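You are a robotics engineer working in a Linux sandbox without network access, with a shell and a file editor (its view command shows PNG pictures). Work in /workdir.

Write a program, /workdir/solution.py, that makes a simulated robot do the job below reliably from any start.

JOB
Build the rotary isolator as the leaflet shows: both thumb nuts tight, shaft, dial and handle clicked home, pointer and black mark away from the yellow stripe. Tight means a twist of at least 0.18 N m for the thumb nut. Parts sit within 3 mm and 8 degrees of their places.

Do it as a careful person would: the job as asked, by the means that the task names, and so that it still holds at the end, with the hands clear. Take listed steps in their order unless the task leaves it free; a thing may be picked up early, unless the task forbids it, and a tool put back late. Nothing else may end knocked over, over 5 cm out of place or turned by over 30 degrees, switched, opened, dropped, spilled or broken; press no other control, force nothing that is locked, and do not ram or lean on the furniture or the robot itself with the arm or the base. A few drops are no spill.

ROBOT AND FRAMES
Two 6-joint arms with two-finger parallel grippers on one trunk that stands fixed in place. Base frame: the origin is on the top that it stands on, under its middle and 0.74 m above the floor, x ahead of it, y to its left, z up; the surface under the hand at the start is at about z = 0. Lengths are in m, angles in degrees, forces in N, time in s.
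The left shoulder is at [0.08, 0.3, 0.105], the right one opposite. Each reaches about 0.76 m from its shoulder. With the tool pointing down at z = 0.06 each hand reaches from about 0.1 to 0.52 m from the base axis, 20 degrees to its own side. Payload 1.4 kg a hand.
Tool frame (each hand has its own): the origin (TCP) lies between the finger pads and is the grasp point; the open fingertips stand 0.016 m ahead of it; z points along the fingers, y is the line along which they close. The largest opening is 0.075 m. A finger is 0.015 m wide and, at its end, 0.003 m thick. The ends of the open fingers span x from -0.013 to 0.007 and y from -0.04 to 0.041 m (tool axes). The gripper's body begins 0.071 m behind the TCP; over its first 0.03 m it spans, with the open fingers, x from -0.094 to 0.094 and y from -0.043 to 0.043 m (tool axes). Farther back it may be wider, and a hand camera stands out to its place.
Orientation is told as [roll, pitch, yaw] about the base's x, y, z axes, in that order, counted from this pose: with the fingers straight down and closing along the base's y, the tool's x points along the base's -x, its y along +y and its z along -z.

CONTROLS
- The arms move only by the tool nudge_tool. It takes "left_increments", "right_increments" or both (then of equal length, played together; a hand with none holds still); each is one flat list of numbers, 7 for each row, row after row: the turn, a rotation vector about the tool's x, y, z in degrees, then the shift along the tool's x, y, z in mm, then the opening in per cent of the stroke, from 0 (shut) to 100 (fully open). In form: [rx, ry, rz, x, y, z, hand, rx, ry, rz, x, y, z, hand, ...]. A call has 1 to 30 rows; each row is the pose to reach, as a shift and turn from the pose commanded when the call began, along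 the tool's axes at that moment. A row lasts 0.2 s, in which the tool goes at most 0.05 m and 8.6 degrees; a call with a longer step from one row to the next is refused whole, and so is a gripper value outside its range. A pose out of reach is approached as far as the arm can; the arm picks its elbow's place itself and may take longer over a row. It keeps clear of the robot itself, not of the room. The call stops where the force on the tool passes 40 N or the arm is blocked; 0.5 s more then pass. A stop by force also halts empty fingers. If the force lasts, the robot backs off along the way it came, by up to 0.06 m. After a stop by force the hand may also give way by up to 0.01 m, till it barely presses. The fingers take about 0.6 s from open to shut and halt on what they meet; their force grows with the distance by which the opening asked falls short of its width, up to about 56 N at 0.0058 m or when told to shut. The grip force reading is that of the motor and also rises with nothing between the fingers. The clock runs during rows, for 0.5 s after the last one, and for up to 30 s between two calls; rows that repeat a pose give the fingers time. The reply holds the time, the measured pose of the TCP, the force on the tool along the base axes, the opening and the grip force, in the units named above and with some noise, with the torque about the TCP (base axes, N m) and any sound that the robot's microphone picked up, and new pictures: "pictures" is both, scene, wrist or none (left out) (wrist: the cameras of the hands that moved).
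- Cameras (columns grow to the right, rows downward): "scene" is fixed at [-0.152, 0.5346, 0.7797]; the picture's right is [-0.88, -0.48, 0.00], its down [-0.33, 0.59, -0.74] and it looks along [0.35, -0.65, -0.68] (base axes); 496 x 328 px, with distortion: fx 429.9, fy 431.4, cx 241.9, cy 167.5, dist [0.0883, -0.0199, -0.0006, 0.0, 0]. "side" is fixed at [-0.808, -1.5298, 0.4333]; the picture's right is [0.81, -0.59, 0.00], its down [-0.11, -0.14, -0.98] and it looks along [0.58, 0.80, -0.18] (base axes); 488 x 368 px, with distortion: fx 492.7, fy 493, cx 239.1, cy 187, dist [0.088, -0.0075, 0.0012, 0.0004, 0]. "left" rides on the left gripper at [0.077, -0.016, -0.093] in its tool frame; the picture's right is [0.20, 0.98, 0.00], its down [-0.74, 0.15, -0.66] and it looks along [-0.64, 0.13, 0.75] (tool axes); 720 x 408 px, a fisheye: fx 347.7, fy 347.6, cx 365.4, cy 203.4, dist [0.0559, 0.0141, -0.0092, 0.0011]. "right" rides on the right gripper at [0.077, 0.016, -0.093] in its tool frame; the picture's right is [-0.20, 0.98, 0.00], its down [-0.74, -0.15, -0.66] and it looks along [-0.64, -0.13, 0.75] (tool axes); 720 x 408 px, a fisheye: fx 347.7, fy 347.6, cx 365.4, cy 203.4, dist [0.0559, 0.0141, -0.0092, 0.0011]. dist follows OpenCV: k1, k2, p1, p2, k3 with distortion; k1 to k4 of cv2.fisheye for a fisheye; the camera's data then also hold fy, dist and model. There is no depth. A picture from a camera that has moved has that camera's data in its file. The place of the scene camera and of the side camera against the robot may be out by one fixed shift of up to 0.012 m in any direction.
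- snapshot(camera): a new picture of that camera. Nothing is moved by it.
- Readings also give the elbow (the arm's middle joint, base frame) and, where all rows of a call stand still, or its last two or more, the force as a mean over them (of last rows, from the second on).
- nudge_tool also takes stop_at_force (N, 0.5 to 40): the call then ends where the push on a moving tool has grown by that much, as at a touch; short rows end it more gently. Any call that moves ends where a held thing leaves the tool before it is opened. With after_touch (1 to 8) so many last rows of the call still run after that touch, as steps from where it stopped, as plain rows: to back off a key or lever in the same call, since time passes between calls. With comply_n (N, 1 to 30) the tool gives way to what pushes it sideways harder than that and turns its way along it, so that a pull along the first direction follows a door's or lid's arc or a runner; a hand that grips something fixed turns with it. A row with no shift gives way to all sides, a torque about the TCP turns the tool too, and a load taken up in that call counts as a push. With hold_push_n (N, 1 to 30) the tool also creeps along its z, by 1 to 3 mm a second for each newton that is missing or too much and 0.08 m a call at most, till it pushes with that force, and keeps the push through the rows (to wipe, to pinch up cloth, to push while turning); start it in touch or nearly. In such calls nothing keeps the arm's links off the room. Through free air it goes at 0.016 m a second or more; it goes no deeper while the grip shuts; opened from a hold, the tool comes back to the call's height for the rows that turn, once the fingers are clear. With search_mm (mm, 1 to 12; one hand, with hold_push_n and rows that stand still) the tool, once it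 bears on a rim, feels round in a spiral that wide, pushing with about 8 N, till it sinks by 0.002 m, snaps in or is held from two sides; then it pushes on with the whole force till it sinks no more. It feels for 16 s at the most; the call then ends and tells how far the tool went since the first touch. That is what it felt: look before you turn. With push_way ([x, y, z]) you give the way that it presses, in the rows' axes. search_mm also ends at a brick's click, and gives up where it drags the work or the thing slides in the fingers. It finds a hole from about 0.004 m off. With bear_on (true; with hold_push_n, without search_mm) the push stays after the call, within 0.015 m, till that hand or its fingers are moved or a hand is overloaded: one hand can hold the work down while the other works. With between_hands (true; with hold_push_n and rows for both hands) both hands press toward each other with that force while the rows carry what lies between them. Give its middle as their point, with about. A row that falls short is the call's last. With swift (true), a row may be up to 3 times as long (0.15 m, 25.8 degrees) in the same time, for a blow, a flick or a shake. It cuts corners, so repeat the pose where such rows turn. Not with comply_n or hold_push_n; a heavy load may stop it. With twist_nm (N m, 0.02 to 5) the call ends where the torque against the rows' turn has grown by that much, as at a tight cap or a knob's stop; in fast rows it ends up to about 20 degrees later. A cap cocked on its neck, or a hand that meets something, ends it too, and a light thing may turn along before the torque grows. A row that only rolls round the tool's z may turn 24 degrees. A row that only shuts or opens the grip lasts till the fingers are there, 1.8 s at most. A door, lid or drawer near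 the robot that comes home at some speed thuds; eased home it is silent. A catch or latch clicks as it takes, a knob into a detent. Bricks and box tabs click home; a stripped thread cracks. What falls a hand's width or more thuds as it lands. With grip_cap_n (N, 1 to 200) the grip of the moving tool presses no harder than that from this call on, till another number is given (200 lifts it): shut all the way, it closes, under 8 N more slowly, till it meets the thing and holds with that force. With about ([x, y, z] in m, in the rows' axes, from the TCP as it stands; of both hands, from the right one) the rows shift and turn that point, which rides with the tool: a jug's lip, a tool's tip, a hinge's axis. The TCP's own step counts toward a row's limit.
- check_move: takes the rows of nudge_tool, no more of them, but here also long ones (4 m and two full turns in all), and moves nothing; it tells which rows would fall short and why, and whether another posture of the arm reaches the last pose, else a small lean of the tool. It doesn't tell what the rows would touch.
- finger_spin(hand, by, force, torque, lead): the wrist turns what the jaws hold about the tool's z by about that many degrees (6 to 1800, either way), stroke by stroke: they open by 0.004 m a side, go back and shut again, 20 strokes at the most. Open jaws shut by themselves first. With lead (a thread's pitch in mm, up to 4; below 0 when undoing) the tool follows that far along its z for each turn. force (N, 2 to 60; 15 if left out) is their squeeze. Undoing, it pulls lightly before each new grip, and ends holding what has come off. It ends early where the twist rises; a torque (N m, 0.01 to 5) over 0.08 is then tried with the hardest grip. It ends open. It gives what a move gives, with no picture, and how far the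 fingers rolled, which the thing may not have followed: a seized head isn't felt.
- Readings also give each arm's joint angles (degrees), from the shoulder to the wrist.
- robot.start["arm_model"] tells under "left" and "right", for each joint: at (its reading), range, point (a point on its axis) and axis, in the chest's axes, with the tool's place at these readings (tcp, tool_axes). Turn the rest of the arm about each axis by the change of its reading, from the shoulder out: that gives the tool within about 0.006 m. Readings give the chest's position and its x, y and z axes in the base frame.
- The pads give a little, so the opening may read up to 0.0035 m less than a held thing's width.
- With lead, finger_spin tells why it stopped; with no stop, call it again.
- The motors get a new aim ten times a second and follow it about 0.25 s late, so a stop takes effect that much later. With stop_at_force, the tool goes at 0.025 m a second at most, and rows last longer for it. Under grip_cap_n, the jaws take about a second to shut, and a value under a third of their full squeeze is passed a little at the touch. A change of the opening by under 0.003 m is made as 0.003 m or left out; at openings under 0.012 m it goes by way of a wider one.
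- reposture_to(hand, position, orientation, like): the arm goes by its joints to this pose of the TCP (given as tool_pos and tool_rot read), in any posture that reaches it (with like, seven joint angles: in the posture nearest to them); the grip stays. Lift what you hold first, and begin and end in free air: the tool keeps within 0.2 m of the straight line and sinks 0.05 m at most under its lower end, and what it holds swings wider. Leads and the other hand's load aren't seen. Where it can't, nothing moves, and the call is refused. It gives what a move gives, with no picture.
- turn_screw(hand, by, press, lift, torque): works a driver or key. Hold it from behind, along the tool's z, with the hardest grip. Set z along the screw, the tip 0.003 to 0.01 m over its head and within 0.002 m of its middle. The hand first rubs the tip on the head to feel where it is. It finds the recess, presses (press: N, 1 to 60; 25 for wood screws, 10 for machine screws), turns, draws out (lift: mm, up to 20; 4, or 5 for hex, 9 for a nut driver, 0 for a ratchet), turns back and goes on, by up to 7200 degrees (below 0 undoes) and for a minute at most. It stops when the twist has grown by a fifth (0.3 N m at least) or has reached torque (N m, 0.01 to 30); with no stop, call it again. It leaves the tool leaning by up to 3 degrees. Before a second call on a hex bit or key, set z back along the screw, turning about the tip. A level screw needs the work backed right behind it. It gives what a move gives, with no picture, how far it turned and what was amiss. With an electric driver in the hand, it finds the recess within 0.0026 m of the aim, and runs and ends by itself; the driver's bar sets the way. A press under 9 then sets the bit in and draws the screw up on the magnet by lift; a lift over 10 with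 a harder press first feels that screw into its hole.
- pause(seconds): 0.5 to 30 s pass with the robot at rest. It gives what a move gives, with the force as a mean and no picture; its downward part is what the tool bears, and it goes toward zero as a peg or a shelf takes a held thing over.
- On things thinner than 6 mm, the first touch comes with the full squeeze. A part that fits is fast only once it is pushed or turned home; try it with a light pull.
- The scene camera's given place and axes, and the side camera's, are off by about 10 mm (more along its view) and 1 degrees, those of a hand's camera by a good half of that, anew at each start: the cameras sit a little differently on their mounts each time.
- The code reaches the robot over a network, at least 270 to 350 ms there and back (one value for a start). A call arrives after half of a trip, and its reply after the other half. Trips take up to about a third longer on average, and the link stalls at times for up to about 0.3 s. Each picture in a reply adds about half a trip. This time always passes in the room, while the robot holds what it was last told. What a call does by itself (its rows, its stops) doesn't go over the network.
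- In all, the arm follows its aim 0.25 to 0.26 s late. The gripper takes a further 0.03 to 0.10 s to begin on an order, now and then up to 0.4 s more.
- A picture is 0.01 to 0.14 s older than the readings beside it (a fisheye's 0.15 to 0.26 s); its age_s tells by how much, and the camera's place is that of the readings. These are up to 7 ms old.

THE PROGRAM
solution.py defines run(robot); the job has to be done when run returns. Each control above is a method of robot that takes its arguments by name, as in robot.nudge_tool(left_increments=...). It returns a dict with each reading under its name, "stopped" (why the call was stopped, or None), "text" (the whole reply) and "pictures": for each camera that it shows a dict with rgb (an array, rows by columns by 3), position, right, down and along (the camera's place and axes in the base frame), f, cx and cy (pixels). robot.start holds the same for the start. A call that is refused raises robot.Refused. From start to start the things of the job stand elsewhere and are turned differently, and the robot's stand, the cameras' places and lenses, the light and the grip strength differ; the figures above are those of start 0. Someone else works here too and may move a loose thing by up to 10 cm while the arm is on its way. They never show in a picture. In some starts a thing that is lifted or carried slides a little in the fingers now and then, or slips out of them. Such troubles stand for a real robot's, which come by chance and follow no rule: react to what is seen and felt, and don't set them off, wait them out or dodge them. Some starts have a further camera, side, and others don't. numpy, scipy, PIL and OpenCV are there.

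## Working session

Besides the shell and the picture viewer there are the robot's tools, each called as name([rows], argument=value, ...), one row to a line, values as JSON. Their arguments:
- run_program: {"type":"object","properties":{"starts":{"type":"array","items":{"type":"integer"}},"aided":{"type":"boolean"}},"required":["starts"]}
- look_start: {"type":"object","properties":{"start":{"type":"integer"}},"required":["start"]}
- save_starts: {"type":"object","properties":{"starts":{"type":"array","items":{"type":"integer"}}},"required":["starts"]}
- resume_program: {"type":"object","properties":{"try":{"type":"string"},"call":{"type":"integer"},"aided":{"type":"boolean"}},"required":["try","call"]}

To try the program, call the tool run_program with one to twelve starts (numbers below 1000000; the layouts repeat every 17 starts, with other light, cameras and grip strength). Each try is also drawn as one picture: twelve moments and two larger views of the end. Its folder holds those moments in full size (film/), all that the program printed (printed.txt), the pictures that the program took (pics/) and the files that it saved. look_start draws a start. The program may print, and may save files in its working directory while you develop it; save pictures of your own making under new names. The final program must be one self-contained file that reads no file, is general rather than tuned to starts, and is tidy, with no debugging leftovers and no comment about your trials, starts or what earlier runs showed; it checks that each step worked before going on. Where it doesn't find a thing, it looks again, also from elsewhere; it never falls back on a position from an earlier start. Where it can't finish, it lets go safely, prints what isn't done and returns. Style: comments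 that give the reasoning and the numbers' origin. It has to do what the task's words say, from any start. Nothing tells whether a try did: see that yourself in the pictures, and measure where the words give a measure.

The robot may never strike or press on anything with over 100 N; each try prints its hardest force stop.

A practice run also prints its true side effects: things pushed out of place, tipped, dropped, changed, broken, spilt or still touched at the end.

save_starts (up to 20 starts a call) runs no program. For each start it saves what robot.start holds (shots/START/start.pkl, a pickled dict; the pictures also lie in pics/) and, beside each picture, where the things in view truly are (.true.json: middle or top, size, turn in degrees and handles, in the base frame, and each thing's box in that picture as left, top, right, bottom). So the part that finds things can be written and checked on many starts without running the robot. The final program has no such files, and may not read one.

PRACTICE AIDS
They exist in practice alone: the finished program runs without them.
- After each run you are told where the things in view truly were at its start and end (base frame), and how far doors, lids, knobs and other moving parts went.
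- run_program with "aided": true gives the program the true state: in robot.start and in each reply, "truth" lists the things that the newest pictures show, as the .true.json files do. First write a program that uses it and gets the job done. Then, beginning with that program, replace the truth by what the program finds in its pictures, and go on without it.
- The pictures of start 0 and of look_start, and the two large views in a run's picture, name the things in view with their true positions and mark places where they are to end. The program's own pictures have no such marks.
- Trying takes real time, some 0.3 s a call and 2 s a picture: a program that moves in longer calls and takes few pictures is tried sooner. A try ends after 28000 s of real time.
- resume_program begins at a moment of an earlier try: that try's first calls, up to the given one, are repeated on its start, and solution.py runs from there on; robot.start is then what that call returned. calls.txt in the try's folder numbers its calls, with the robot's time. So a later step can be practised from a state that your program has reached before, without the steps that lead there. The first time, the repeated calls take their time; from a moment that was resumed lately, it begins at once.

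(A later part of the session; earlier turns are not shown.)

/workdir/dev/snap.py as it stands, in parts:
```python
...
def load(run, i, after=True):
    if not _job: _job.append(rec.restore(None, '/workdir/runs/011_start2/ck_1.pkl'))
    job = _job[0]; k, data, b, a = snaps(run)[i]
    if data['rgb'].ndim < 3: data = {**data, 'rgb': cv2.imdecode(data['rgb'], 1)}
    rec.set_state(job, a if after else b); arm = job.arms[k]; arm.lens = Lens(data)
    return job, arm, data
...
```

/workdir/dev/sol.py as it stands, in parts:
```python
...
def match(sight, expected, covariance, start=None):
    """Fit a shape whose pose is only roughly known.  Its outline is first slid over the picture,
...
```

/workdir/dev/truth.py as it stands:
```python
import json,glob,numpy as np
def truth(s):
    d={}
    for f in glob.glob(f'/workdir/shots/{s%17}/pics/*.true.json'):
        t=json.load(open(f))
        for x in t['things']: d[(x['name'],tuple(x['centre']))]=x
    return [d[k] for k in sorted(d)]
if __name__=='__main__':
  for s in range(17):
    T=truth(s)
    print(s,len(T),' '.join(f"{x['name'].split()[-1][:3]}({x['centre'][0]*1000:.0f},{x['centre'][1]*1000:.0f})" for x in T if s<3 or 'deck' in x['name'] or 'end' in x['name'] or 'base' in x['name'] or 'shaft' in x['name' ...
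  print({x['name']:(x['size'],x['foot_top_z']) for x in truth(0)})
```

```bash
cd /workdir && cat dev/src/h_job.py dev/src/i_nuts.py dev/src/j_run.py
```

```text
# --------------------------------------------------------------------------- the job

SHAFT_FOOT, SHAFT_TOP, PLATE_TOP, DIAL_FOOT = 10.0, 104.0, 69.0, 70.5
PITCH, THREAD_START = 1.0, 7.0                  # an M6 nut slides on till it is 7 mm over the plate


class Step:
    """One part to fit: its seat on the base, and the heights of its foot, falling, at which it
    meets something that it has to pass over or go into."""

    def __init__(self, kind, x, y, z, entries):
        self.kind, self.seat, self.entries, self.thing = kind, shift(x, y, z), [e - z for e in entries], None


def leaflet_steps():
    steps = [Step("shaft", 0, 0, SHAFT_FOOT, [BLOCK_TOP])]
    for level, colour in enumerate(("brown", "black", "grey")):
        z = BLOCK_TOP + level * DECK_HEIGHT
        steps += [Step(f"{colour} deck", 0, 0, z, [SHAFT_TOP, STUD_TOP]),
                  Step("cam", 0, 0, z + DECK_FLOOR, [SHAFT_TOP]),
                  Step("bridge", 0, SLOT_Y, z + DECK_FLOOR, [z + DECK_FLOOR + 3])]
    return steps + [Step("end plate", 0, 0, BLOCK_TOP + 3 * DECK_HEIGHT, [SHAFT_TOP, STUD_TOP]),
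                    *[Step("nut", x, 0, PLATE_TOP + THREAD_START, [STUD_TOP]) for x in (-STUD_X, STUD_X)],
                    Step("dial", 0, 0, DIAL_FOOT, [SHAFT_TOP]),
                    Step("handle", 0, 0, DIAL_FOOT + 24, [SHAFT_TOP])]


class Builder(Handler):
    """Fetches the parts and fits them onto the base."""

    def __init__(self, robot):
        super().__init__(robot)
        self.steps = leaflet_steps()

    def rise_over(self, step):
        """Height over its seat from which a part comes straight down."""
        top = STUD_TOP if step.kind in ("shaft", "bridge", "nut") else SHAFT_TOP
        return top + 12 - step.seat[2, 3]

    def fitting_costs(self, step, tools, widths, needed=0.8):
        """Cost of fitting the part with the tool at each of these poses in its frame, and the
        seat for each: the cheapest of the turns at which the part is the same."""
        period = PERIOD.get(step.kind, 2 * np.pi)
        seats = step.seat @ pose(np.outer(np.arange(0, 2 * np.pi - 0.01, period), UP))
        goals = (self.base.world @ seats[:, None] @ tools).reshape(-1, 4, 4)
        openings = np.tile(np.asarray(widths) + LET_GO, len(seats))
        loose = [t for t in self.found() if t.kind == step.kind and t.parent is None]
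        costs = self.descents(self.fitter, goals, self.rise_over(step), openings, needed, loose, upright=True).reshape(len(seats), -1)
        return costs.min(0), seats[costs.argmin(0)]

    @property
    def fitter(self):
        return min(self.arms, key=lambda arm: norm(arm.shoulder - self.base.middle))

    def wanted_grips(self, step):
        """The grips with which the part can be fitted, with their costs."""
        choice = GRIPS[step.kind]
        costs = self.fitting_costs(step, np.array([g.tool for g in choice]), [g.width for g in choice])[0]
        if not np.isfinite(costs).any():
            raise Trouble(f"the hand can't bring the {step.kind} to its place")
        return {g: c for g, c in zip(choice, costs) if c < np.inf}

    def loose_part(self, kind):
        """A part of this kind that is not built in yet; it is searched for if need be."""
        def candidates():
            return [t for t in self.found() if t.kind == kind and t.parent is not self.base]

        if not candidates():
            self.look_for(candidates, next(t.last for t in self.missing() if t.kind == kind))
        if not candidates():
            raise Trouble(f"the {kind} is nowhere to be seen")
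        return min(candidates(), key=lambda t: (t.parent is None, norm(t.middle - self.arms[0].shoulder)))

    def take_stock(self):
        """Look for loose things that are no longer where they were: they may now be in the way."""
        self.drop_doubtful()
        for thing in self.missing():
            if thing.pose is None and not thing.sought:
                thing.sought = True
                self.look_for(lambda: thing.pose is not None, thing.last)
        if self.base.pose is None:
            raise Trouble("the base is nowhere to be seen")

    def fetch(self, step):
        """Get the part into the fitting hand in such a way that it can be fitted; returns the seat."""
        arm = self.fitter
        for _ in range(6):
            thing, wanted = self.loose_part(step.kind), self.wanted_grips(step)
            if thing.parent is arm:
                cost, seat = self.fitting_costs(step, invert(thing.pose)[None], [arm.width + 1.5], needed=-0.7)
                if cost[0] < np.inf:
                    return seat[0]
            elif thing.parent is None:
                best = self.best_grips(arm, thing, list(wanted), list(wanted.values()))
                self.log("fetch", None, None, step.kind, *[(g.key, round(c, 1)) for c, g in best])
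                if best:
                    self.pick(arm, thing, best[0][1])
                    continue
            self.move_over(thing, arm, wanted)
        raise Trouble(f"no fit grip on the {step.kind} was got")

    def over(self, arm, seat, height):
        """Pose of the tool with its part this high over the seat."""
        return self.base.world @ shift(z=height) @ seat @ invert(arm.held.pose)

    def offset(self, thing, seat):
        """How far a part is from its seat, as a twist."""
        return untwist(invert(self.base.world @ seat) @ thing.world)

    def sees_base(self, arm, picture):
        return any(t.parent is self.base for t in self.fits) or self.refind(arm, picture, self.base, (4, 4, 0), (0, 0, 4))

    def find_base(self, arm, picture):
        if not self.sees_base(arm, picture):
            raise Trouble("the base can't be made out")

    def bring_over(self, arm, step, seat):
        """Carry the part over its seat, making sure of it and of the base.  A wide part hides
        the base, so that is first looked at from beside, best on the camera's side of the hand."""
        rise, side = self.rise_over(step), np.sign(arm.mount[1, 3])
        for aside in (-55, 80, -90) if "deck" in step.kind or step.kind == "end plate" else (0, -45, 45):
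            goal = self.over(arm, seat, rise) @ shift(y=aside * side)
            q, reached = arm.solve(goal)
            if reached and self.gap(arm, q[None])[0] > 3:
                picture = self.travel(arm, goal)
                self.check_load(arm, picture)
                if self.sees_base(arm, picture):
                    return self.slide(arm, self.over(arm, seat, rise), step=15.0, still=1)
        raise Trouble("the base can't be made out")

    def close_in(self, arm, seat, height):
        """Come down to this height over the seat and look.  The last corrections are made on the
        way down, so that the joints that carry the descent keep to one side of their friction."""
        thing = arm.held
        foot = place(thing.pose, thing.shape.corners[thing.shape.corners[:, 2] == 0])
        self.slide(arm, self.over(arm, seat, height + 7), step=8.0, still=1)
        self.settle(arm, self.over(arm, seat, height + 5), foot, 1.0, tries=1)
        self.check_load(arm, self.look(arm))
        for above in (3.5, 2, 1, 0.3, 0):
            if self.settle(arm, self.over(arm, seat, height + above), foot, 0.5, tries=1) < 0.6 and above < 3:
                break

    def feel_in(self, arm, force=4.0, reach=3.0):
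        """Let the robot feel round for the way in; it then pushes on as far as the part goes."""
        lower = arm.chain(arm.solve(shift(z=-10) @ arm.tool, arm.q)[0])[0]
        way = (invert(arm.read) @ lower)[:3, 3]
        arm.play(arm.q[None], still=1, hold_push_n=force, search_mm=reach, push_way=(way / norm(way)).round(4).tolist())
        self.log("feel", None, None, arm.force, arm.reply["text"])

    def lower(self, arm, step, seat):
        """Thread the part over or into what it meets, down to its seat."""
        thing = arm.held

        def height():
            self.log("at", None, None, self.offset(thing, seat) * [1, 1, 1, 57.3, 57.3, 57.3])
            return self.offset(thing, seat)[2]

        for entry in step.entries:
            if height() > entry + 1:
                self.close_in(arm, seat, entry + 1.5)
                self.sink(arm, self.over(arm, seat, max(entry - 3.5, -0.5)), 1.3)
            if height() > entry - 1.7:
                self.feel_in(arm)
                self.check_load(arm, self.look(arm))
            if height() > entry - 1.7:
                raise Trouble(f"the {step.kind} does not go on")
        if height() > 7:
            self.sink(arm, self.over(arm, seat, 4), 3.0)
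        self.sink(arm, self.over(arm, seat, -0.5), 1.3)
        height()

    def press_home(self, arm):
        """Press harder and harder till the part snaps in; the arm gives about 1 mm for 3 N."""
        start = arm.tool
        for depth in (4, 7, 9, 11, 13, 15):
            ran = arm.play(arm.solve(shift(z=-depth) @ start, arm.q)[0][None], still=1, pressing=True)
            self.log("press", None, None, depth, arm.tool[:3, 3] - start[:3, 3], arm.force, arm.reply["text"])
            if "snap" in arm.heard or not ran or arm.force[2] > 32:
                break
        arm.play(arm.q[None], still=1)
        if "snap" not in arm.heard:
            raise Trouble(f"the {arm.held.kind} does not click home")

    def fit(self, arm, step, seat):
        thing = arm.held
        self.bring_over(arm, step, seat)
        arm.heard = ""
        self.lower(arm, step, seat)
        if step.kind in ("shaft", "dial", "handle"):
            self.press_home(arm)
        clear = self.over(arm, seat, self.rise_over(step))
        step.thing = thing
        self.let_go(arm, 22 * UP, self.base, seat, (0.6, 0.6, 1.0), (1, 1, 2))
        self.slide(arm, clear, step=12.0, look=True)
        self.log("fitted", None, None, thing in self.fits, self.offset(thing, seat) * [1, 1, 1, 57.3, 57.3, 57.3])


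# --------------------------------------------------------------------------- thumb nuts

SPIN_GRIP = Grip(0, 0, 0, 25.2, 7, 13, 0)
SPIN_OPENING = 38.0
# The twist rises by about 0.01 N m a degree once a nut is down.  0.18 is asked for, and the
# fingers slip at about 0.43, so the last twist aims between the two.
SNUG_NM, TIGHT_NM = 0.14, 0.27


class Tightener(Builder):
    """Runs the thumb nuts down.  The robot's own finger_spin goes by the readings, and as the
    last joint's axis lies 43 mm beside the fingers, these then truly stray by some 4 mm in a
    quarter turn.  So the strokes are made here, with the arm's errors taken out."""

    def spin_poses(self, nut, yaws, lower=0.0):
        yaws = np.atleast_1d(yaws)
        at = pose(np.outer(yaws, UP), nut.pose[:3, 3] - np.outer(lower + 0 * yaws, UP))
        return self.base.world @ at @ SPIN_GRIP.held

    def free_stroke(self, arm, nut):
        """First and last turn of the longest clockwise stroke in which the fingers' wedges pass
        the shaft, even with the nut right down."""
        yaws = -np.arange(0, 720, 5) * DEG
        tools = self.spin_poses(nut, yaws, nut.pose[2, 3] - PLATE_TOP)
        free = np.isfinite(self.descents(arm, tools, 36, SPIN_OPENING, 1.2, [nut], upright=True))
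        free[1:] &= norm(np.diff(arm.solve(tools)[0], axis=0)) < 20 * DEG
        runs = [list(run) for ok, run in itertools.groupby(range(len(yaws)), free.__getitem__) if ok]
        run = max(runs, key=len, default=[])
        if len(run) < 10:
            raise Trouble("the hand has no room to turn the nut")
        spare = max(len(run) - 41, 2) // 2
        return yaws[run[spare]], yaws[run[-1 - spare]]

    def turned_since(self, arm, yaw):
        """How far the hand has turned clockwise from this turn; a stroke is under 270 degrees."""
        now = yaw_of(invert(self.base.world) @ arm.tool @ invert(SPIN_GRIP.held))
        return wrap(yaw - now - np.pi * 0.75) + np.pi * 0.75

    def come_round(self, arm, nut, yaw):
        """Bring the open fingers down round the nut, correcting just before their tips pass its top."""
        tips = np.array([[0, s * SPIN_OPENING / 2, TIP_Z] for s in (1, -1)])
        self.find_base(arm, self.travel(arm, self.spin_poses(nut, yaw, -30)[0], opening=SPIN_OPENING))
        self.slide(arm, self.spin_poses(nut, yaw, -13)[0], still=1)
        self.settle(arm, self.spin_poses(nut, yaw, -11)[0], tips, 1.2, tries=2)
        self.slide(arm, self.spin_poses(nut, yaw)[0], step=3.0, still=1, stop_at_force=14)

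    def stroke(self, arm, nut, first, last, step, press, twist_nm):
        """Grip the nut and turn it, bearing down by `press` millimetres (3 N each) so that the
        thread takes and the loose base keeps still.  Returns whether the twist was reached."""
        start = self.spin_poses(nut, first)[0]
        if norm(start[:3, 3] - arm.tool[:3, 3]) > 7:
            raise Trouble("the fingers are not round the nut")
        self.step(arm, arm.between(arm.q, arm.eased(arm.solve(start, arm.q)[0])), still=1, opening=0.0)
        if abs(arm.opening - SPIN_GRIP.width + 0.7) > 2.6:
            raise Trouble("the fingers did not close on the nut")
        yaws = np.linspace(first, last, int((first - last) / step) + 2)[1:]
        path = arm.solve(self.spin_poses(nut, yaws, press + (first - yaws) * PITCH / (2 * np.pi)))[0]
        ran = arm.play(path, still=1, pressing=True, swift=True, twist_nm=twist_nm)
        turned = self.turned_since(arm, first)
        self.log("stroke", None, None, turned / DEG, step / DEG, arm.opening, arm.force, np.array(arm.reply[arm.side + "_moment"]), str(arm.reply["stopped"])[28:50])
        height = max(nut.pose[2, 3] - turned * PITCH / (2 * np.pi), PLATE_TOP)
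        self.put(nut, self.base, shift(*nut.pose[:2, 3], height, yaw_of(nut.pose) - turned), (0.1, 0.1, 0.4), (0.3, 0.3, 8))
        if not ran and "torque" not in arm.reply["stopped"]:
            raise Trouble(f"the {arm.side} arm was stopped: {arm.reply['stopped']}")
        return not ran

    def swing_back(self, arm, nut, first):
        """Open, go back to a stroke's first turn, and see where the base has been pushed to."""
        turned = self.turned_since(arm, first)
        yaws = np.linspace(first - turned, first, int(abs(turned) / (19 * DEG)) + 2)[1:]
        self.belief.loosen(self.base, "pose", np.diag(spreads((1.5, 1.5, 0), (0, 0, 1.5)) ** 2))
        path = np.vstack([arm.q, arm.q, arm.solve(self.spin_poses(nut, yaws))[0]])
        self.find_base(arm, self.step(arm, path, look=True, opening=SPIN_OPENING, at_row=1, swift=True))
        self.log("back", None, None, nut in self.fits, nut.pose[:3, 3], untwist(invert(self.spin_poses(nut, first)[0]) @ arm.tool)[:3],
                 self.base.pose[:2, 3], yaw_of(self.base.pose) / DEG)

    def tighten(self, arm, nut):
        """Run a nut down, swiftly but for its last turn, and then twist it tight slowly."""
        first, last = self.free_stroke(arm, nut)
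        self.log("free", None, None, first / DEG, (first - last) / DEG)
        self.come_round(arm, nut, first)
        snug = False
        for _ in range(int(1.5 * THREAD_START / PITCH * 2 * np.pi / (first - last)) + 3):
            near = nut.pose[2, 3] < PLATE_TOP + 1.2 * PITCH
            if not snug:
                snug = self.stroke(arm, nut, first, last, (10 if near else 21) * DEG, 3, SNUG_NM)
            elif self.stroke(arm, nut, first, max(last, first - 60 * DEG), 2.5 * DEG, 5, TIGHT_NM):
                break
            else:
                snug = False
            self.swing_back(arm, nut, first)
        else:
            raise Trouble("the nut does not get tight")
        self.step(arm, arm.q[None], still=2, opening=SPIN_OPENING)
        self.belief.loosen(nut, "pose", np.diag(spreads((0, 0, 1), 0) ** 2))
        self.slide(arm, shift(z=30) @ arm.tool, look=True)
        self.log("tight", None, None, nut in self.fits, nut.pose[:3, 3])
        if nut.pose[2, 3] > PLATE_TOP + 2.5:
            raise Trouble("the nut is tight before it is down")
        self.put(nut, self.base, shift(*nut.pose[:2, 3], PLATE_TOP, yaw_of(nut.pose)), 0.2, (0.3, 0.3, 5))


# --------------------------------------------------------------------------- the run

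class Job(Tightener):
    """Takes the leaflet's steps in order and tries a step anew after a mishap."""

    ATTEMPTS = 6

    def retreat(self, arm):
        """Let go of whatever is fixed, and rise straight till the hand and its load are clear."""
        if arm.held is None and arm.command == 0:
            arm.play(arm.q[None], still=3, opening=arm.opening + 10)
        if arm.held is not None and arm.opening < arm.width - 3:
            self.lose(arm.held)
        tools = pose(at=np.outer(np.arange(0, 140, 10), UP)) @ arm.tool
        gaps = self.things_gap(tools, arm.opening, (), arm.held and (arm.held.shape, arm.held.pose))
        for tool in tools[np.argmax(gaps >= min(8, gaps.max())):0:-1]:
            path = arm.line(tool, 6.0)
            if path is not None and self.room_gap(arm, path, arm.opening).min() > -3:
                arm.play(path, still=1)
                break

    def carry_out(self, step):
        for attempt in range(self.ATTEMPTS):
            try:
                self.log("STEP", None, None, step.kind, attempt)
                if attempt:
                    for arm in self.arms:
                        self.retreat(arm)
                if step.thing is None:
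                    self.take_stock()
                    self.fit(self.fitter, step, self.fetch(step))
                if step.kind == "nut":
                    self.tighten(self.fitter, step.thing)
                return
            except (Trouble, self.robot.Refused) as trouble:
                print(f"{step.kind}: {trouble}"[:160])
                self.log("TROUBLE", None, None, str(trouble))
        raise Trouble(f"the {step.kind} could not be fitted")

    def wind_up(self):
        """Put down whatever is still held, and take the hands away."""
        for arm in self.arms:
            try:
                self.retreat(arm)
                if arm.held is not None:
                    self.move_over(arm.held, arm, {GRIPS[arm.held.kind][0]: 0.0})
                self.rest(arm)
            except (Trouble, self.robot.Refused) as trouble:
                print(f"The {arm.side} hand is not put away: {trouble}")


def run(robot):
    job = Job(robot)
    to_do = list(job.steps)
    try:
        job.explore()
        while to_do:
            job.carry_out(to_do[0])
            to_do.pop(0)
    except (Trouble, robot.Refused) as trouble:
        print(f"Stopped, because {trouble}. Not done: {', '.join(step.kind for step in to_do)}.")
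    job.wind_up()
    if not to_do:
        print("The isolator is built.")
```

```bash
cd /workdir/dev && cat drive.py rec.py fake.py ed.py && cat lim8.py && cat lg.sh lg2.sh && nproc && free -g | head -2
```

```text
"""development driver: optional resume from a checkpoint, optional last step"""
import json, traceback, resource, time, rec
from sol import *
def run(robot):
    cfg = json.load(open('/workdir/dev/cfg.json')); R = rec.Rec(robot); rec.record_snaps(); t0 = time.time()
    job = None
    if cfg.get('raw'):
        import raw; return getattr(raw, cfg['raw'])(robot)
    try:
        if cfg.get('ck'):
            job = rec.restore(R, '/workdir/runs/' + cfg['ck']); job.__class__ = Job
            for new, old in zip(leaflet_steps(), job.steps): old.__dict__.update({k: v for k, v in new.__dict__.items() if k != 'thing'})
            for t in job.things: t.shape = SHAPES[t.kind]
        else:
            job = Job(R); job.explore(); job.done = 0; rec.checkpoint(job, 'e')
            if job.missing() or job.leaflet is None: print('missing', [t.kind for t in job.missing()], job.leaflet is None)
        if cfg.get('exp'):
            import exps; getattr(exps, cfg['exp'])(job, R)
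        else:
            for step in job.steps[job.done:cfg.get('until', 99)]:
                job.carry_out(step); job.done += 1; rec.checkpoint(job, f'{job.done}')
    except Trouble as e: print('STOP', e)
    except Exception: print(traceback.format_exc()[-700:])
    try:
        if job and not cfg.get('exp'): job.wind_up()
    except Exception: print(traceback.format_exc()[-700:])
    R.save(); print('done', getattr(job, 'done', None), 'cpu', round(time.process_time()), 'wall', round(time.time() - t0), 'MB', resource.getrusage(0).ru_maxrss >> 10)
import cv2, pickle, time, numpy as np, sol
class Rec:
    """records every call"""
    def __init__(s, r): s.r = r; s.start = r.start; s.Refused = r.Refused; s.base_calls = 0; s.log = [('start', {}, r.start)]
    def __getattr__(s, n):
        def f(**kw):
            t = time.time(); o = getattr(s.r, n)(**kw); s.log.append((n, kw, {**o, 'pictures': None, 'wall': (t, time.time())}))
            h = [l for l in o['text'].split('\n') if l.startswith(('heard', 'stopped'))]
            if h: say('CALL', s.base_calls + len(s.log) - 1, o.get('clock'), ' | '.join(h)[:140])
            return o
        return f
    def save(s): pickle.dump(s.log, open('log.pkl', 'wb'))
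OUT = [None]
def say(*a):
    if OUT[0] is None: OUT[0] = open('dev.txt', 'w')
    print(*a, file=OUT[0], flush=True)
def brief(t): return ' | '.join(l for l in t.split('\n') if not l.startswith(('left_', 'right_', 'chest', 'clock', 'right joints', 'left joints')))
def log(self, what, side, fit, *a, **k):
    f = lambda v: brief(v) if isinstance(v, str) else np.round(v, 2) if not isinstance(v, (bool, tuple)) else v
    if fit is None: say(what, side or '', *[f(v) for v in a]); return
    say(f'  {what:14s} {side[0]} m={fit.merit:.2f} e={fit.edge_merit:.2f} b={fit.body_merit:.2f} k={fit.mark_merit:.2f}',
        (f'n={len(fit.sight.edges)} r={np.linalg.norm(fit.view[:3,3]):.0f}' if fit.merit else ''), *[f(v) for v in a], *[f(v) for v in k.values()])
sol.World.log = log
import os, sys, traceback
np.set_printoptions(linewidth=200, suppress=True, precision=2)
def checkpoint(job, name):
    R = job.robot; job.robot = None
    for a in job.arms: a.robot = None
    fits, job.fits = job.fits, {}
    n = getattr(R, 'base_calls', 0) + len(R.log) - 1
    g, job.glimpses = job.glimpses, []; pickle.dump((n, job), open(f'ck_{name}.pkl', 'wb')); job.glimpses = g; say('CHECKPOINT', name, n)
    job.robot, job.fits = R, fits
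    for a in job.arms: a.robot = R
def restore(R, path):
    n, job = pickle.load(open(path, 'rb')); job.robot = R
    if R is not None: R.base_calls = n
    for t in job.things: t.__dict__.setdefault('tried', []); t.__dict__.setdefault('sought', False)
    for a in job.arms: a.robot = R; a.heard = ''
    return job
# ---- state snapshots at each picture
SNAPS = []
ARM_KEYS = 'q errors rest mount opening width q_looked finger_fits'.split()
def state(job):
    ref = lambda p: None if p is None else ('arm', job.arms.index(p)) if p in job.arms else ('thing', job.things.index(p))
    return dict(things=[(t.pose, ref(t.parent), t.seen, t.misses) for t in job.things], cov=job.belief.covariance.astype(np.float64), leaflet=job.leaflet,
                arms=[({k: getattr(a, k) for k in ARM_KEYS}, ref(a.held)) for a in job.arms])
def set_state(job, s):
    deref = lambda r: None if r is None else (job.arms if r[0] == 'arm' else job.things)[r[1]]
    for t, (p, r, seen, misses) in zip(job.things, s['things']): t.pose, t.parent, t.seen, t.misses, t.shape = p, deref(r), seen, misses, sol.SHAPES[t.kind]
    for a, (d, h) in zip(job.arms, s['arms']): a.__dict__.update(d); a.held = deref(h)
    job.belief.covariance, job.leaflet = s['cov'].copy(), s['leaflet']
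def record_snaps():
    take_in = sol.World.take_in
    def f(self, arm, data):
        before = state(self); say(f'PIC {len(SNAPS)} call {self.robot.base_calls + len(self.robot.log) - 1}'); out = take_in(self, arm, data)
        d = dict(data); d['rgb'] = cv2.imencode('.png', data['rgb'])[1]
        with open('snaps.pkl', 'ab') as f: pickle.dump((self.arms.index(arm), d, before, state(self)), f)
        SNAPS.append(0); return out
    sol.World.take_in = f
"""a kinematic stand-in for the robot with perfect sight, to test the planning from a checkpoint"""
import sys, time, pickle, traceback, rec, sol
from sol import *
class Fake:
    class Refused(Exception): pass
    def __init__(s, job): s.job = job; s.cmd = {}; s.calls = 0; s.pics = 0; s.rows = 0; s.log = []; s.base_calls = 0
    def check_move(s, **k): return {'text': 'every row is in reach'}
    def reply(s, a, T, q, width):
        p = a.side + '_'; j = np.zeros(7); j[JOINTS] = q / DEG
        return {p + 'tool_pos': T[:3, 3] / 1000, p + 'tool_rot': Rotation.from_matrix(T[:3, :3] @ FINGERS_DOWN).as_euler('xyz', degrees=True), p + 'joint angles': j,
                p + 'width': width / 1000, p + 'contact_force': [0, 0, 0], p + 'grip_force': 0, p + 'moment': [0, 0, 0], 'stopped': None, 'text': 'heard: snap', 'pictures': {a.side: None}}
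    def nudge_tool(s, **k):
        a = s.job.arms['left_increments' in k]; r = np.array(k[a.side + '_increments']).reshape(-1, 7); s.calls += 1; s.rows += len(r); s.pics += 'pictures' in k
        assert len(r) <= 30
        d = np.diff(np.vstack([np.zeros(7), r]), axis=0)
        assert k.get("swift") and norm(d[:, :3]).max() < 25 or norm(d[:, 3:6]).max() <= 50 and np.where(norm(d[:, :2]) + norm(d[:, 3:5]) < 1e-2, norm(d[:, :3]) / 24, norm(d[:, :3]) / 8.6).max() <= 1, d
        C = s.cmd.get(a.side, a.read); q = a.q
        for x in r: T = C @ pose(x[:3] * DEG, x[3:6]); q, m = a.descend_on(T, q, 6)
        s.cmd[a.side] = T; w = r[-1, 6] * 0.75
        if w == 0:
            if a.held: w = a.width
            else:
                tool = a.tool_at(q); t = min(s.job.found()[1:], key=lambda t: t.shape.distance(place(invert(t.world) @ tool, np.array([[0, 0, 14.]])))[0])
                w = min(GRIPS[t.kind] + rough_grips(t.kind), key=lambda g: norm(untwist(invert(t.world @ g.tool) @ tool) * [1, 1, 1, 50, 50, 50])).width - 1.5
        out = s.reply(a, T, q, w)
        if 'twist_nm' in k and min(t.pose[2, 3] for t in s.job.things if t.kind == 'nut' and t.parent is s.job.base and norm(t.middle - a.tool[:3, 3]) < 30) < PLATE_TOP + 0.01: out['stopped'] = 'torque'
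        return out
def take_in(self, arm, data): self.fits = {t: None for t in self.found()}
def fake(path):
    job = rec.restore(None, path); job.__class__ = Job; R = Fake(job); job.robot = R
    for a in job.arms: a.robot = R
    for new, old in zip(leaflet_steps(), job.steps): old.__dict__.update({k: v for k, v in new.__dict__.items() if k != 'thing'})
    for t in job.things: t.shape = SHAPES[t.kind]
    World.take_in = take_in; World.search = World.glimpse = lambda *a, **k: None
    return job, R
if __name__ == '__main__':
  for path in sys.argv[1:]:
    job, R = fake('/workdir/runs/' + path); rec.OUT[0] = open('/tmp/fake.txt', 'w'); t0 = time.time(); out = []
    for step in job.steps[job.done:]:
        c = R.calls
        try: job.carry_out(step); out.append(f'{step.kind[:5]}:{R.calls - c}')
        except Trouble as e: out.append(f'{step.kind} TROUBLE {e}'); break
    job.wind_up(); import resource
    print(resource.getrusage(0).ru_maxrss >> 10, 'MB', path, ' '.join(out), f'| {R.calls} calls {R.pics} pics {R.rows} rows {time.time() - t0:.0f} s')
def sub(f,pairs):
    s=open('/workdir/dev/src/'+f).read()
    for a,b in pairs:
        assert s.count(a)==1,(f,a,s.count(a))
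        s=s.replace(a,b)
    open('/workdir/dev/src/'+f,'w').write(s)
def cut(f,a,b,new):
    s=open('/workdir/dev/src/'+f).read(); i=s.index(a); j=s.index(b,i) if b else len(s)
    open('/workdir/dev/src/'+f,'w').write(s[:i]+new+s[j:])
import pickle, itertools, replay
from sol import *
class R: start = pickle.load(open('/workdir/runs/031_start32/limits.pkl', 'rb'))[0]
arms = [Arm(R, 'right'), Arm(R, 'left')]
def seg(p, a, b):
    u = (b - a)[:, None]; p = p - a[:, None]; return norm(p - u * np.clip((p * u).sum(-1, keepdims=True) / ((u * u).sum(-1, keepdims=True) + 1e-9), 0, 1))
def model(arm, q, o):
    tool, piv, ax = arm.chain(q); o = np.broadcast_to(o, len(q))
    H = np.array([[*arm.mount[:3, 3], 22], [-11, 0, -80, 43], [-67, 0, -83, 44]]); F = np.array([[-5, -2, -3, 15], [-10, -4, -57, 32], [-75, 20, -62, 11.]])
    pts = [np.broadcast_to(H[:, :3], (len(o), 3, 3))] + [(F[:, :3] + o[:, None, None] * [0, .5, 0]) * [1, s, 1] for s in (1, -1)]
    P = np.einsum('nij,nkj->nki', tool[:, :3, :3], np.concatenate(pts, 1)) + tool[:, None, :3, 3]; r = np.r_[H[:, 3], F[:, 3], F[:, 3]]
    fw = (piv[:, 1] - piv[:, 0]) * [1, 1, 0]; fw /= norm(fw)[:, None]; c = arm.shoulder + fw * 44 + UP * 97
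    e = np.abs(P - arm.shoulder + 100 * UP) - [7, 72, 146]; box = norm(np.maximum(e, 0)) + np.minimum(e.max(-1), 0) - 33
    return (np.stack([norm(P - c[:, None]) - 25, seg(P, piv[:, 1], piv[:, 2]) - 42, box], 1) - r).min((1, 2))
if __name__ == '__main__':
  for s in range(17):
    for kinds, p, yaw in replay.true_things(s):
        arm = arms[int(p[1] > 0)]; kind = kinds[0]; d = p - arm.shoulder[:2]
        if kind == 'base' or np.hypot(max(abs(d[0]) - 36, 0), max(abs(d[1]) - 100, 0)) > 50: continue
        at = shift(*p, yaw=yaw); shape = SHAPES[kind]; res = []
        G = GRIPS[kind] + rough_grips(kind)
        for name, tools, os in (('now', np.array([g.tool for g in G]), np.array([g.opening for g in G])),):
            q, ok = arm.solve(at @ tools); q2, ok2 = arm.solve(at @ tools @ shift(z=-25)); g = np.where(ok & ok2, np.minimum(model(arm, q, os), model(arm, q2, os)), -99); res.append(f'{name} {g.max():.0f}')
        if shape.radius < 35:
          for rolls in ((0,), (-25, -15, 15, 25)):
            T, O, K = [], [], []
            for h, lean, roll, x in itertools.product(range(0, 360, 15), (-35, -25, -15, 0, 20, 40), rolls, (0, 6)):
                w = np.ptp(shape.corners[:, :2] @ [-np.sin(h * DEG), np.cos(h * DEG)])
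                T.append(shift(z=5, yaw=h * DEG) @ shift(x) @ pose((roll * DEG, 0, 0)) @ shift(z=-5) @ Grip(0, 0, lean, 0, 3.5, 9, 0).held); O.append(w + 10); K.append((h, lean, roll, x))
            T, O = at @ np.array(T), np.array(O); q, ok = arm.solve(T); q2, ok2 = arm.solve(T @ shift(z=-25))
            g = np.where(ok & ok2, np.minimum(model(arm, q, O), model(arm, q2, O)), -99); res.append(f'| {g.max():.0f} {K[g.argmax()]} o={O[g.argmax()]:.0f}')
        print(s, kind, p.round(), round(yaw / DEG), *res)
#!/bin/bash
# the dev log without the lines about things lying about
grep -vE "^  [a-z ]+ [rl] m=|^PIC|^check|^settle|${2:-^zzz}" /workdir/runs/$1/dev.txt | uniq | cut -c1-150 | tail -${3:-90}
#!/bin/bash
# lg2.sh RUN "from-regex" kinds-regex [lines]: the log from a line on, with the fits of these kinds only
grep -n -m1 -A3000 "$2" /workdir/runs/$1/dev.txt | sed -E 's/^[0-9]+[-:]//' | awk -v k="^  (new )?($3) " '/^check/ {next} /^  / && $0 !~ k {next} {print}' | uniq | cut -c1-${5:-140} | head -${4:-50}
2
               total        used        free      shared  buff/cache   available
Mem:               3           0           3           0           0           3
```

```bash
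cd /workdir/dev && cat lim12.py; ls; cat rp.sh; sed -n 1,60p replay.py
```

```text
from lim8 import *
def cand(kind):
    shape=SHAPES[kind]
    if kind=='bridge': base=[(x,h,8.9,3.2,8.9) for x in (-13,0,13) for h in (0,180)]; askews=range(-60,61,15)
    elif kind=='handle': base=[(0,h,12,15,29) for h in (90,270)]; askews=range(-45,46,15)
    else: return []
    out=[]
    for (x,h,w,low,high),ask,lean,roll in itertools.product(base,askews,(-45,-35,-25,-12,0,20,40),(-25,-15,0,15,25)):
        g=Grip(x,h,lean,w,low,high,0,ask); mid=(low+high)/2
        T=shift(x,0,mid,(h+ask)*DEG)@pose((roll*DEG,0,0))@invert(shift(x,0,mid,(h+ask)*DEG))@g.tool
        for o in np.arange(w+7,76,4):
            z=place(T,hand_points(o))[:,2].min(); T2=shift(z=max(0,1.8-z))@T
            if hand_distance(place(invert(T2),shape.hull_points),o).min()>3: break
        else: continue
        tips=place(T2,np.array([[xx,s*w/2,TIP_Z] for s in (1,-1) for xx in (-7,5.5)]))[:,2].reshape(2,2).min(1)
        if tips.max()<high-1.8: out.append((T2,o,(x,h,ask,lean,roll)))
    return out
for s in range(17):
    for kinds, p, yaw in replay.true_things(s):
        arm = arms[int(p[1] > 0)]; kind = kinds[0]; d = p - arm.shoulder[:2]
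        if np.hypot(max(abs(d[0]) - 36, 0), max(abs(d[1]) - 100, 0)) > 50: continue
        C=cand(kind)
        if not C: continue
        T=shift(*p,yaw=yaw)@np.array([c[0] for c in C]); O=np.array([c[1] for c in C]); q, ok = arm.solve(T); q2, ok2 = arm.solve(T @ shift(z=-25))
        g = np.where(ok & ok2, np.minimum(model(arm, q, O), model(arm, q2, O)), -99); R=np.array([c[2][4] for c in C])
        print(s,kind,p,*[f'| roll{r}: {np.where(abs(R)==r,g,-99).max():.0f} {C[np.where(abs(R)==r,g,-99).argmax()][1:]}' for r in (0,15,25)])
print(arm.low/DEG, arm.high/DEG)
__pycache__
baseM.pkl
build.sh
cal.pkl
calfit.py
calmodel.py
cfg.json
deckV.pkl
dimfit.py
drive.py
ds.py
ds2.py
ds3.py
ds4.py
ed.py
ex.py
exps.py
fake.py
fingfit.py
fingfit2.py
fitparts.py
fr.py
fr2.py
kin.py
lg.sh
lg2.sh
lim.py
lim10.py
lim11.py
lim12.py
lim2.py
lim3.py
lim4.py
lim5.py
lim6.py
lim7.py
lim8.py
lim9.py
m0.py
mont.py
raw.py
rec.py
replay.py
rp.sh
show.py
snap.py
sol.py
src
t1.py
t10.py
t11.py
t12.py
t13.py
t14.py
t15.py
t16.py
t17.py
t18.py
t19.py
t2.py
t20.py
t21.py
t22.py
t23.py
t24.py
t25.py
t26.py
t27.py
t28.py
t29.py
t3.py
t4.py
t5.py
t6.py
t7.py
t8.py
t9.py
truth.py
vis.py
walls.py
#!/bin/bash
cd /workdir/dev; bash build.sh; export OMP_NUM_THREADS=1 OPENBLAS_NUM_THREADS=1
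(cd ../runs; ls -d ${@:-025_start1 025_start13 025_start15 027_*}) | while read r; do [ -s ../runs/$r/snaps.pkl ] && echo $r; done | xargs -P2 -n1 python replay.py | sort
"""replay the survey pictures of runs through the present code and compare with the truth"""
import sys, time, pickle, rec, snap, sol
from sol import *
from truth import truth
NAMES = {'isolator base': ['base'], 'square shaft': ['shaft'], 'contact deck': ['brown deck', 'black deck', 'grey deck'], 'end plate': ['end plate'], 'dial plate': ['dial'],
         'switch handle': ['handle'], 'switch cam': ['cam'], 'contact bridge': ['bridge'], 'thumb nut': ['nut']}
def true_things(s):
    return [(NAMES[x['name']], np.array(x['centre'][:2]) * 1000, x['yaw'] * DEG) for x in truth(s) if x['name'] in NAMES]
def align(job, T):
    A = np.array([t.pose[:2, 3] for t in job.found() if t.parent is None]); K = [t.kind for t in job.found() if t.parent is None]
    R, c = np.eye(2), np.zeros(2)
    for it in range(8):
        P = A @ R.T + c
        B = np.array([min((p for k, p, _ in T if kind in k), key=lambda p: norm(p - a), default=a + 99) for kind, a in zip(K, P)])
        w = 1 / (1 + (norm(B - P) / (40, 30, 20, 10, 6, 6, 6, 6)[it]) ** 4); w /= w.sum()
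        a0, b0 = w @ A, w @ B; u, _, v = np.linalg.svd((B - b0).T @ ((A - a0) * w[:, None])); R = u @ v; c = b0 - R @ a0
    return R, c
def compare(job, s):
    T = true_things(s); R, c = align(job, T); out = []; worst = 0
    for t in job.found():
        p = R @ t.pose[:2, 3] + c; near = [x for x in T if t.kind in x[0]]
        if not near: continue
        k, q, y = min(near, key=lambda x: norm(x[1] - p)); d = norm(p - q)
        dy = wrap(yaw_of(t.pose) + np.arctan2(R[1, 0], R[0, 0]) - y, PERIOD.get(t.kind, 2 * np.pi)) / DEG
        if d > 8 or (abs(dy) > 8 and t.kind != 'nut'): out.append(f'BAD {t.kind} {p.round()} d={d:.0f} dy={dy:.0f} seen={t.seen}')
        else: worst = max(worst, d)
    return f'worst {worst:.1f} missing {[t.kind for t in job.missing()]} once {[t.kind for t in job.found() if t.seen < 2]} ' + '; '.join(out)
class Stub:
    class Refused(Exception): pass
def replay(run, upto=99, hook=None):
    R = Stub(); R.start = pickle.load(open(f'/workdir/runs/{run}/log.pkl', 'rb'))[0][2]
    S = snap.snaps(run); get = lambda d: d if d['rgb'].ndim == 3 else {**d, 'rgb': cv2.imdecode(d['rgb'], 1)}
    R.start = {**R.start, 'pictures': {'right': get(S[0][1]), 'left': get(S[1][1])}}
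    job = Job(R); n = 0
    for i, (k, data, b, a) in enumerate(S[2:upto], 2):
        arm = job.arms[k]; arm.q, arm.opening = b['arms'][k][0]['q'], b['arms'][k][0]['opening']
        rec.say('PIC', i); job.pic = i
        picture = job.take_in(arm, get(data)); job.drop_doubtful(); job.search(arm, picture); job.glimpse(arm, picture)
        if hook: hook(job, arm, picture, i)
        if job.missing(): n = i
        if i in (7, 9, 11) and job.leaflet is None: job.find_leaflet()
    job.find_leaflet()
    return job, n + 1, len(S)
if __name__ == '__main__':
    cv2.setNumThreads(1)
    for run in sys.argv[1:]:
        rec.OUT[0] = open(f'/tmp/rp_{run}.txt', 'w'); t = time.process_time()
        job, n, m = replay(run); print(run, f'{n}/{m} {time.process_time() - t:.0f}s', compare(job, int(run.split('start')[1])), flush=True)
```

```bash
cd /workdir/dev && cat > t30.py <<'E'
import pickle, glob, re, collections, rec
C = collections.Counter(); ex = {}
for f in sorted(glob.glob('/workdir/runs/028_*/log.pkl')):
    for n, kw, o in pickle.load(open(f, 'rb'))[1:]:
        for l in o['text'].split('\n'):
            if l.startswith(('left_', 'right_', 'chest', 'clock', 'right joints', 'left joints')): continue
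            k = (n, re.sub(r'-?[\d.]+', '#', l)[:110]); C[k] += 1; ex[k] = l
for k, v in C.most_common(40): print(v, k[0][:5], ex[k][:230])
E
python t30.py
```

```text
467 check every row is in reach
191 nudge stops so far: 1
108 check right hand would fall short: row 27 (row 27: the arm would meet the robot's body; short by 0.008 m and 2.0 degrees; no clear posture reaches the last pose from here; it does with the tool turned by [-9.0, 10.0, -7.0] degrees about
48 nudge right hand out of reach, approached as far as the arm can: row 1 (row 1: the arm would meet the robot's body; short by 0.007 m and 0.0 degrees)
43 check right hand would fall short: row 22, 23 (row 22: the arm would meet the robot's body; short by 0.017 m and 2.0 degrees; no clear posture reaches the last pose from here; it does with the tool turned by [-13.0, 7.0, 1.0] degrees ab
28 nudge stopped in row 14 (right hand): the torque grew by the amount asked; the commanded pose is now the measured one
24 nudge heard: snap
21 check right hand would fall short: row 21, 22, 23, 24 (row 21: the arm would meet the other arm; short by 0.029 m and 4.0 degrees; no clear posture reaches the last pose from here; it does with the tool turned by [20.0, 21.0, -7.0] degr
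18 check right hand would fall short: row 17, 18, 19 (row 17: the arm would meet the other arm; short by 0.021 m and 3.0 degrees; no clear posture reaches the last pose from here)
14 check left hand would fall short: row 28 (row 28: the arm would meet the robot's body; short by 0.023 m and 4.0 degrees; no clear posture reaches the last pose from here; it does with the tool turned by [-27.0, 13.0, 0.0] degrees about 
9 check left hand would fall short: row 28, 29 (row 28: the arm would meet the robot's body; short by 0.017 m and 2.0 degrees; no clear posture reaches the last pose from here)
8 check right hand would fall short: row 21, 22, 23 (row 21: the arm would meet the robot's body; short by 0.015 m and 2.0 degrees; another posture of the arm reaches the last pose)
6 nudge the right tool went since the first touch: [0.0029, -0.0009, -0.0448]
6 check right hand would fall short: row 12, 13, 14, 15, 16 (row 12: the arm would meet the robot's body; short by 0.012 m and 2.0 degrees; no clear posture reaches the last pose from here; it does with the tool turned by [-10.0, -10.0, -
6 check left hand would fall short: row 23, 24, 25, 26, 27, 28, 29 (row 23: the arm would meet the other arm; short by 0.029 m and 4.0 degrees; no clear posture reaches the last pose from here)
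6 check right hand would fall short: row 20, 21, 22, 23, 24 (row 20: the arm would meet the other arm; short by 0.005 m and 1.0 degrees; no clear posture reaches the last pose from here; it does with the tool turned by [-1.0, 30.0, -1.0] 
4 check right hand would fall short: row 29 (row 29: the arm would meet the robot's body; short by 0.029 m and 3.0 degrees; another posture of the arm reaches the last pose)
4 check right hand would fall short: row 4, 5, 6, 7, 8, 9, 10, 11, 24 (row 4: the arm would meet the robot's body; short by 0.01 m and 1.0 degrees; no clear posture reaches the last pose from here; it does with the tool turned by [-20.0, 
3 nudge stopped in row 6 (right hand): the held thing left the tool; the commanded pose is now the measured one
3 nudge stopped in row 7 (right hand): the force on the tool changed by as much as was asked; the commanded pose now lies on the row's line, as far along as the tool got
3 nudge stopped in row 2 (right hand): it sank and bears again, or is held from two sides; the commanded pose is now the measured one
3 check right hand would fall short: row 20, 21, 22, 23, 24, 25, 26, 27 (row 20: the arm would meet the robot's body; short by 0.024 m and 5.0 degrees; no clear posture reaches the last pose from here; it does with the tool turned by [-10
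3 check right hand would fall short: row 19, 20, 21, 22, 23, 24, 25, 26, 27, 28, 29 (row 19: the arm would meet the robot's body; short by 0.007 m and 2.0 degrees; no clear posture reaches the last pose from here; it does with the tool tu
2 check left hand would fall short: row 13, 14, 15, 16, 17 (row 13: the arm would meet the other arm; short by 0.011 m and 2.0 degrees; no clear posture reaches the last pose from here)
2 check left hand would fall short: row 14, 15, 16, 17 (row 14: the arm would meet the other arm; short by 0.048 m and 6.0 degrees; no clear posture reaches the last pose from here)
2 check left hand would fall short: row 2, 3, 4, 5, 6, 7, 8, 15, 16, 17 (row 2: the arm would meet the robot's body; short by 0.037 m and 4.0 degrees; another posture of the arm reaches the last pose)
2 check left hand would fall short: row 2, 3, 4, 5, 6, 7, 8, 16, 17 (row 2: the arm would meet the robot's body; short by 0.037 m and 4.0 degrees; another posture of the arm reaches the last pose)
1 nudge stopped in row 6 (left hand): the held thing left the tool; the commanded pose is now the measured one
1 check left hand would fall short: row 11, 12, 13, 14, 15, 16, 17, 18, 19, 20 (row 11: the arm would meet the other arm; short by 0.029 m and 1.0 degrees; no clear posture reaches the last pose from here)
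1 check right hand would fall short: row 19, 20, 21, 22, 23, 24, 25 (row 19: the arm would meet the robot's body; short by 0.006 m and 1.0 degrees; no clear posture reaches the last pose from here; it does with the tool turned by [-3.0, -
1 check right hand would fall short: row 14, 15, 16, 17, 18, 19 (row 14: the arm would meet the robot's body; short by 0.01 m and 2.0 degrees; no clear posture reaches the last pose from here; it does with the tool turned by [-8.0, -8.0, 
1 nudge left hand out of reach, approached as far as the arm can: row 26 (row 26: the arm would meet the robot's body; short by 0.016 m and 5.0 degrees)
1 nudge the left forearm leant on something, up to 11 N
1 nudge stopped in row 21 (left hand): the arm was blocked; the commanded pose is now the measured one
1 check left hand would fall short: row 1, 2, 3, 4, 5, 6, 7, 13, 14, 15, 16 (row 1: the arm would meet the robot's body; short by 0.008 m and 1.0 degrees; another posture of the arm reaches the last pose)
1 check left hand would fall short: row 2, 3, 4, 5, 6, 7, 8, 9, 10, 11, 12, 24, 25, 26, 27, 28 (row 2: the arm would meet the robot's body; short by 0.008 m and 1.0 degrees; no clear posture reaches the last pose from here; it does with t
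```

```bash
cd /workdir/dev && cat > t31.py <<'E'
import glob, re, collections, numpy as np
D = collections.defaultdict(list)
for f in sorted(glob.glob('/workdir/runs/028_*/dev.txt')):
    L = open(f).read().split('\n')
    for i, l in enumerate(L):
        if l.startswith('held'):
            j = i
            while not L[j].startswith('PIC'): j -= 1
            m = re.match(r'  (.{14}) . m=(\S+) e=(\S+) b=(\S+) k=(\S+)', L[j + 1])
            if m: D[m[1].strip()].append([float(x) for x in m.groups()[1:]] + [int(f.split('start')[1][:2])])
for k, v in D.items():
    v = np.array(v); g = .6 * v[:, 1] + .4 * v[:, 2]
    print(f'{k:11s}', len(v), 'grade', np.percentile(g, [0, 2, 10, 50, 100]).round(2), 'edge', np.percentile(v[:, 1], [0, 2, 10, 50]).round(2), 'body', np.percentile(v[:, 2], [0, 2, 10, 50]).round(2), 'low:', sorted(set(v[g < .6, 4].astype(int).tolist())))
E
python t31.py
```

```text
shaft       36 grade [0.29 0.44 0.75 0.8  0.85] edge [0.23 0.3  0.61 0.72] body [0.38 0.65 0.91 0.95] low: [36]
brown deck  50 grade [0.42 0.61 0.62 0.68 0.73] edge [0.28 0.48 0.5  0.58] body [0.64 0.66 0.68 0.83] low: [34]
cam         81 grade [0.59 0.64 0.73 0.8  0.88] edge [0.72 0.73 0.76 0.82] body [0.39 0.46 0.6  0.78] low: [31]
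bridge      90 grade [0.58 0.67 0.77 0.83 0.9 ] edge [0.59 0.64 0.68 0.75] body [0.25 0.67 0.84 0.96] low: [30]
black deck  41 grade [0.59 0.6  0.66 0.69 0.83] edge [0.47 0.48 0.51 0.58] body [0.6  0.66 0.75 0.92] low: [39, 40]
grey deck   39 grade [0.59 0.62 0.66 0.7  0.82] edge [0.41 0.46 0.51 0.58] body [0.62 0.73 0.78 0.88] low: [31]
end plate   30 grade [0.54 0.61 0.67 0.71 0.78] edge [0.33 0.46 0.6  0.64] body [0.72 0.73 0.77 0.84] low: [40]
nut         43 grade [0.69 0.69 0.71 0.79 0.88] edge [0.61 0.66 0.68 0.76] body [0.61 0.61 0.62 0.83] low: []
dial        26 grade [0.78 0.8  0.83 0.85 0.91] edge [0.73 0.74 0.8  0.83] body [0.73 0.77 0.85 0.9 ] low: []
handle      28 grade [0.58 0.59 0.64 0.68 0.79] edge [0.49 0.5  0.52 0.59] body [0.72 0.72 0.79 0.85] low: [30]
```

```bash
cd /workdir/dev && cat t29.py; python t29.py 028 | cut -c1-170 | head -70
```

```text
import glob, sys, re, numpy as np, collections
D=collections.defaultdict(list); A=collections.defaultdict(list); M=collections.defaultdict(list)
for f in sorted(glob.glob('/workdir/runs/'+sys.argv[1]+'*/dev.txt')):
    last={}
    for l in open(f):
        if l.startswith('STEP'): kind=' '.join(l.split()[1:-1])
        vec=lambda: np.array(l[l.index('[')+1:l.index(']')].split(),float)
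        if l.startswith('at '): at=vec()
        if l.startswith('fitted'): k=kind.split()[-1]; D[k].append(np.r_['True' in l, vec()]); A[k].append(at)
np.set_printoptions(linewidth=200, suppress=True, precision=1)
for k in D:
    d=np.array(D[k]); a=np.array(A[k]); print(f'{k:7s} n={len(d)} seen={d[:,0].mean():.2f} max|off|',np.abs(d[:,1:]).max(0),' before letting go: z',np.percentile(a[:,2],[0,50,100]),'max|.|',np.abs(a).max(0))
shaft   n=11 seen=1.00 max|off| [0.4 0.8 1.  1.9 0.6 1.1]  before letting go: z [-0.5  0.1  2.7] max|.| [1.1 1.4 2.7 0.3 0.2 0.4]
deck    n=26 seen=0.96 max|off| [1.1 0.9 1.6 1.1 1.  1.4]  before letting go: z [-1.2  0.2 14.8] max|.| [ 2.3  1.8 14.8  0.6  0.6  0.6]
cam     n=26 seen=1.00 max|off| [0.4 0.8 0.6 0.7 0.5 1.2]  before letting go: z [-0.9  0.2  2.5] max|.| [1.2 1.7 2.5 1.  0.5 0.4]
bridge  n=24 seen=0.96 max|off| [0.8 1.4 3.8 1.2 0.4 1. ]  before letting go: z [-0.8 -0.1  1. ] max|.| [1.  2.  1.  0.5 0.3 0.6]
plate   n=7 seen=1.00 max|off| [0.9 0.8 0.5 0.6 0.4 0.4]  before letting go: z [-0.3 -0.1  0.3] max|.| [1.3 1.3 0.3 0.3 0.5 0.3]
nut     n=14 seen=1.00 max|off| [0.4 0.3 1.2 0.3 0.3 2.2]  before letting go: z [-1.3 -0.6  0.5] max|.| [1.6 0.6 1.3 0.3 0.3 0.3]
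dial    n=7 seen=1.00 max|off| [0.2 0.2 1.2 0.4 0.2 1.1]  before letting go: z [-0.4  0.2  0.9] max|.| [1.1 0.8 0.9 0.5 0.4 0.3]
handle  n=6 seen=1.00 max|off| [0.7 0.3 1.1 1.  0.8 1.6]  before letting go: z [-0.6 -0.1  4.7] max|.| [1.2 0.9 4.7 0.3 0.3 0.4]
```

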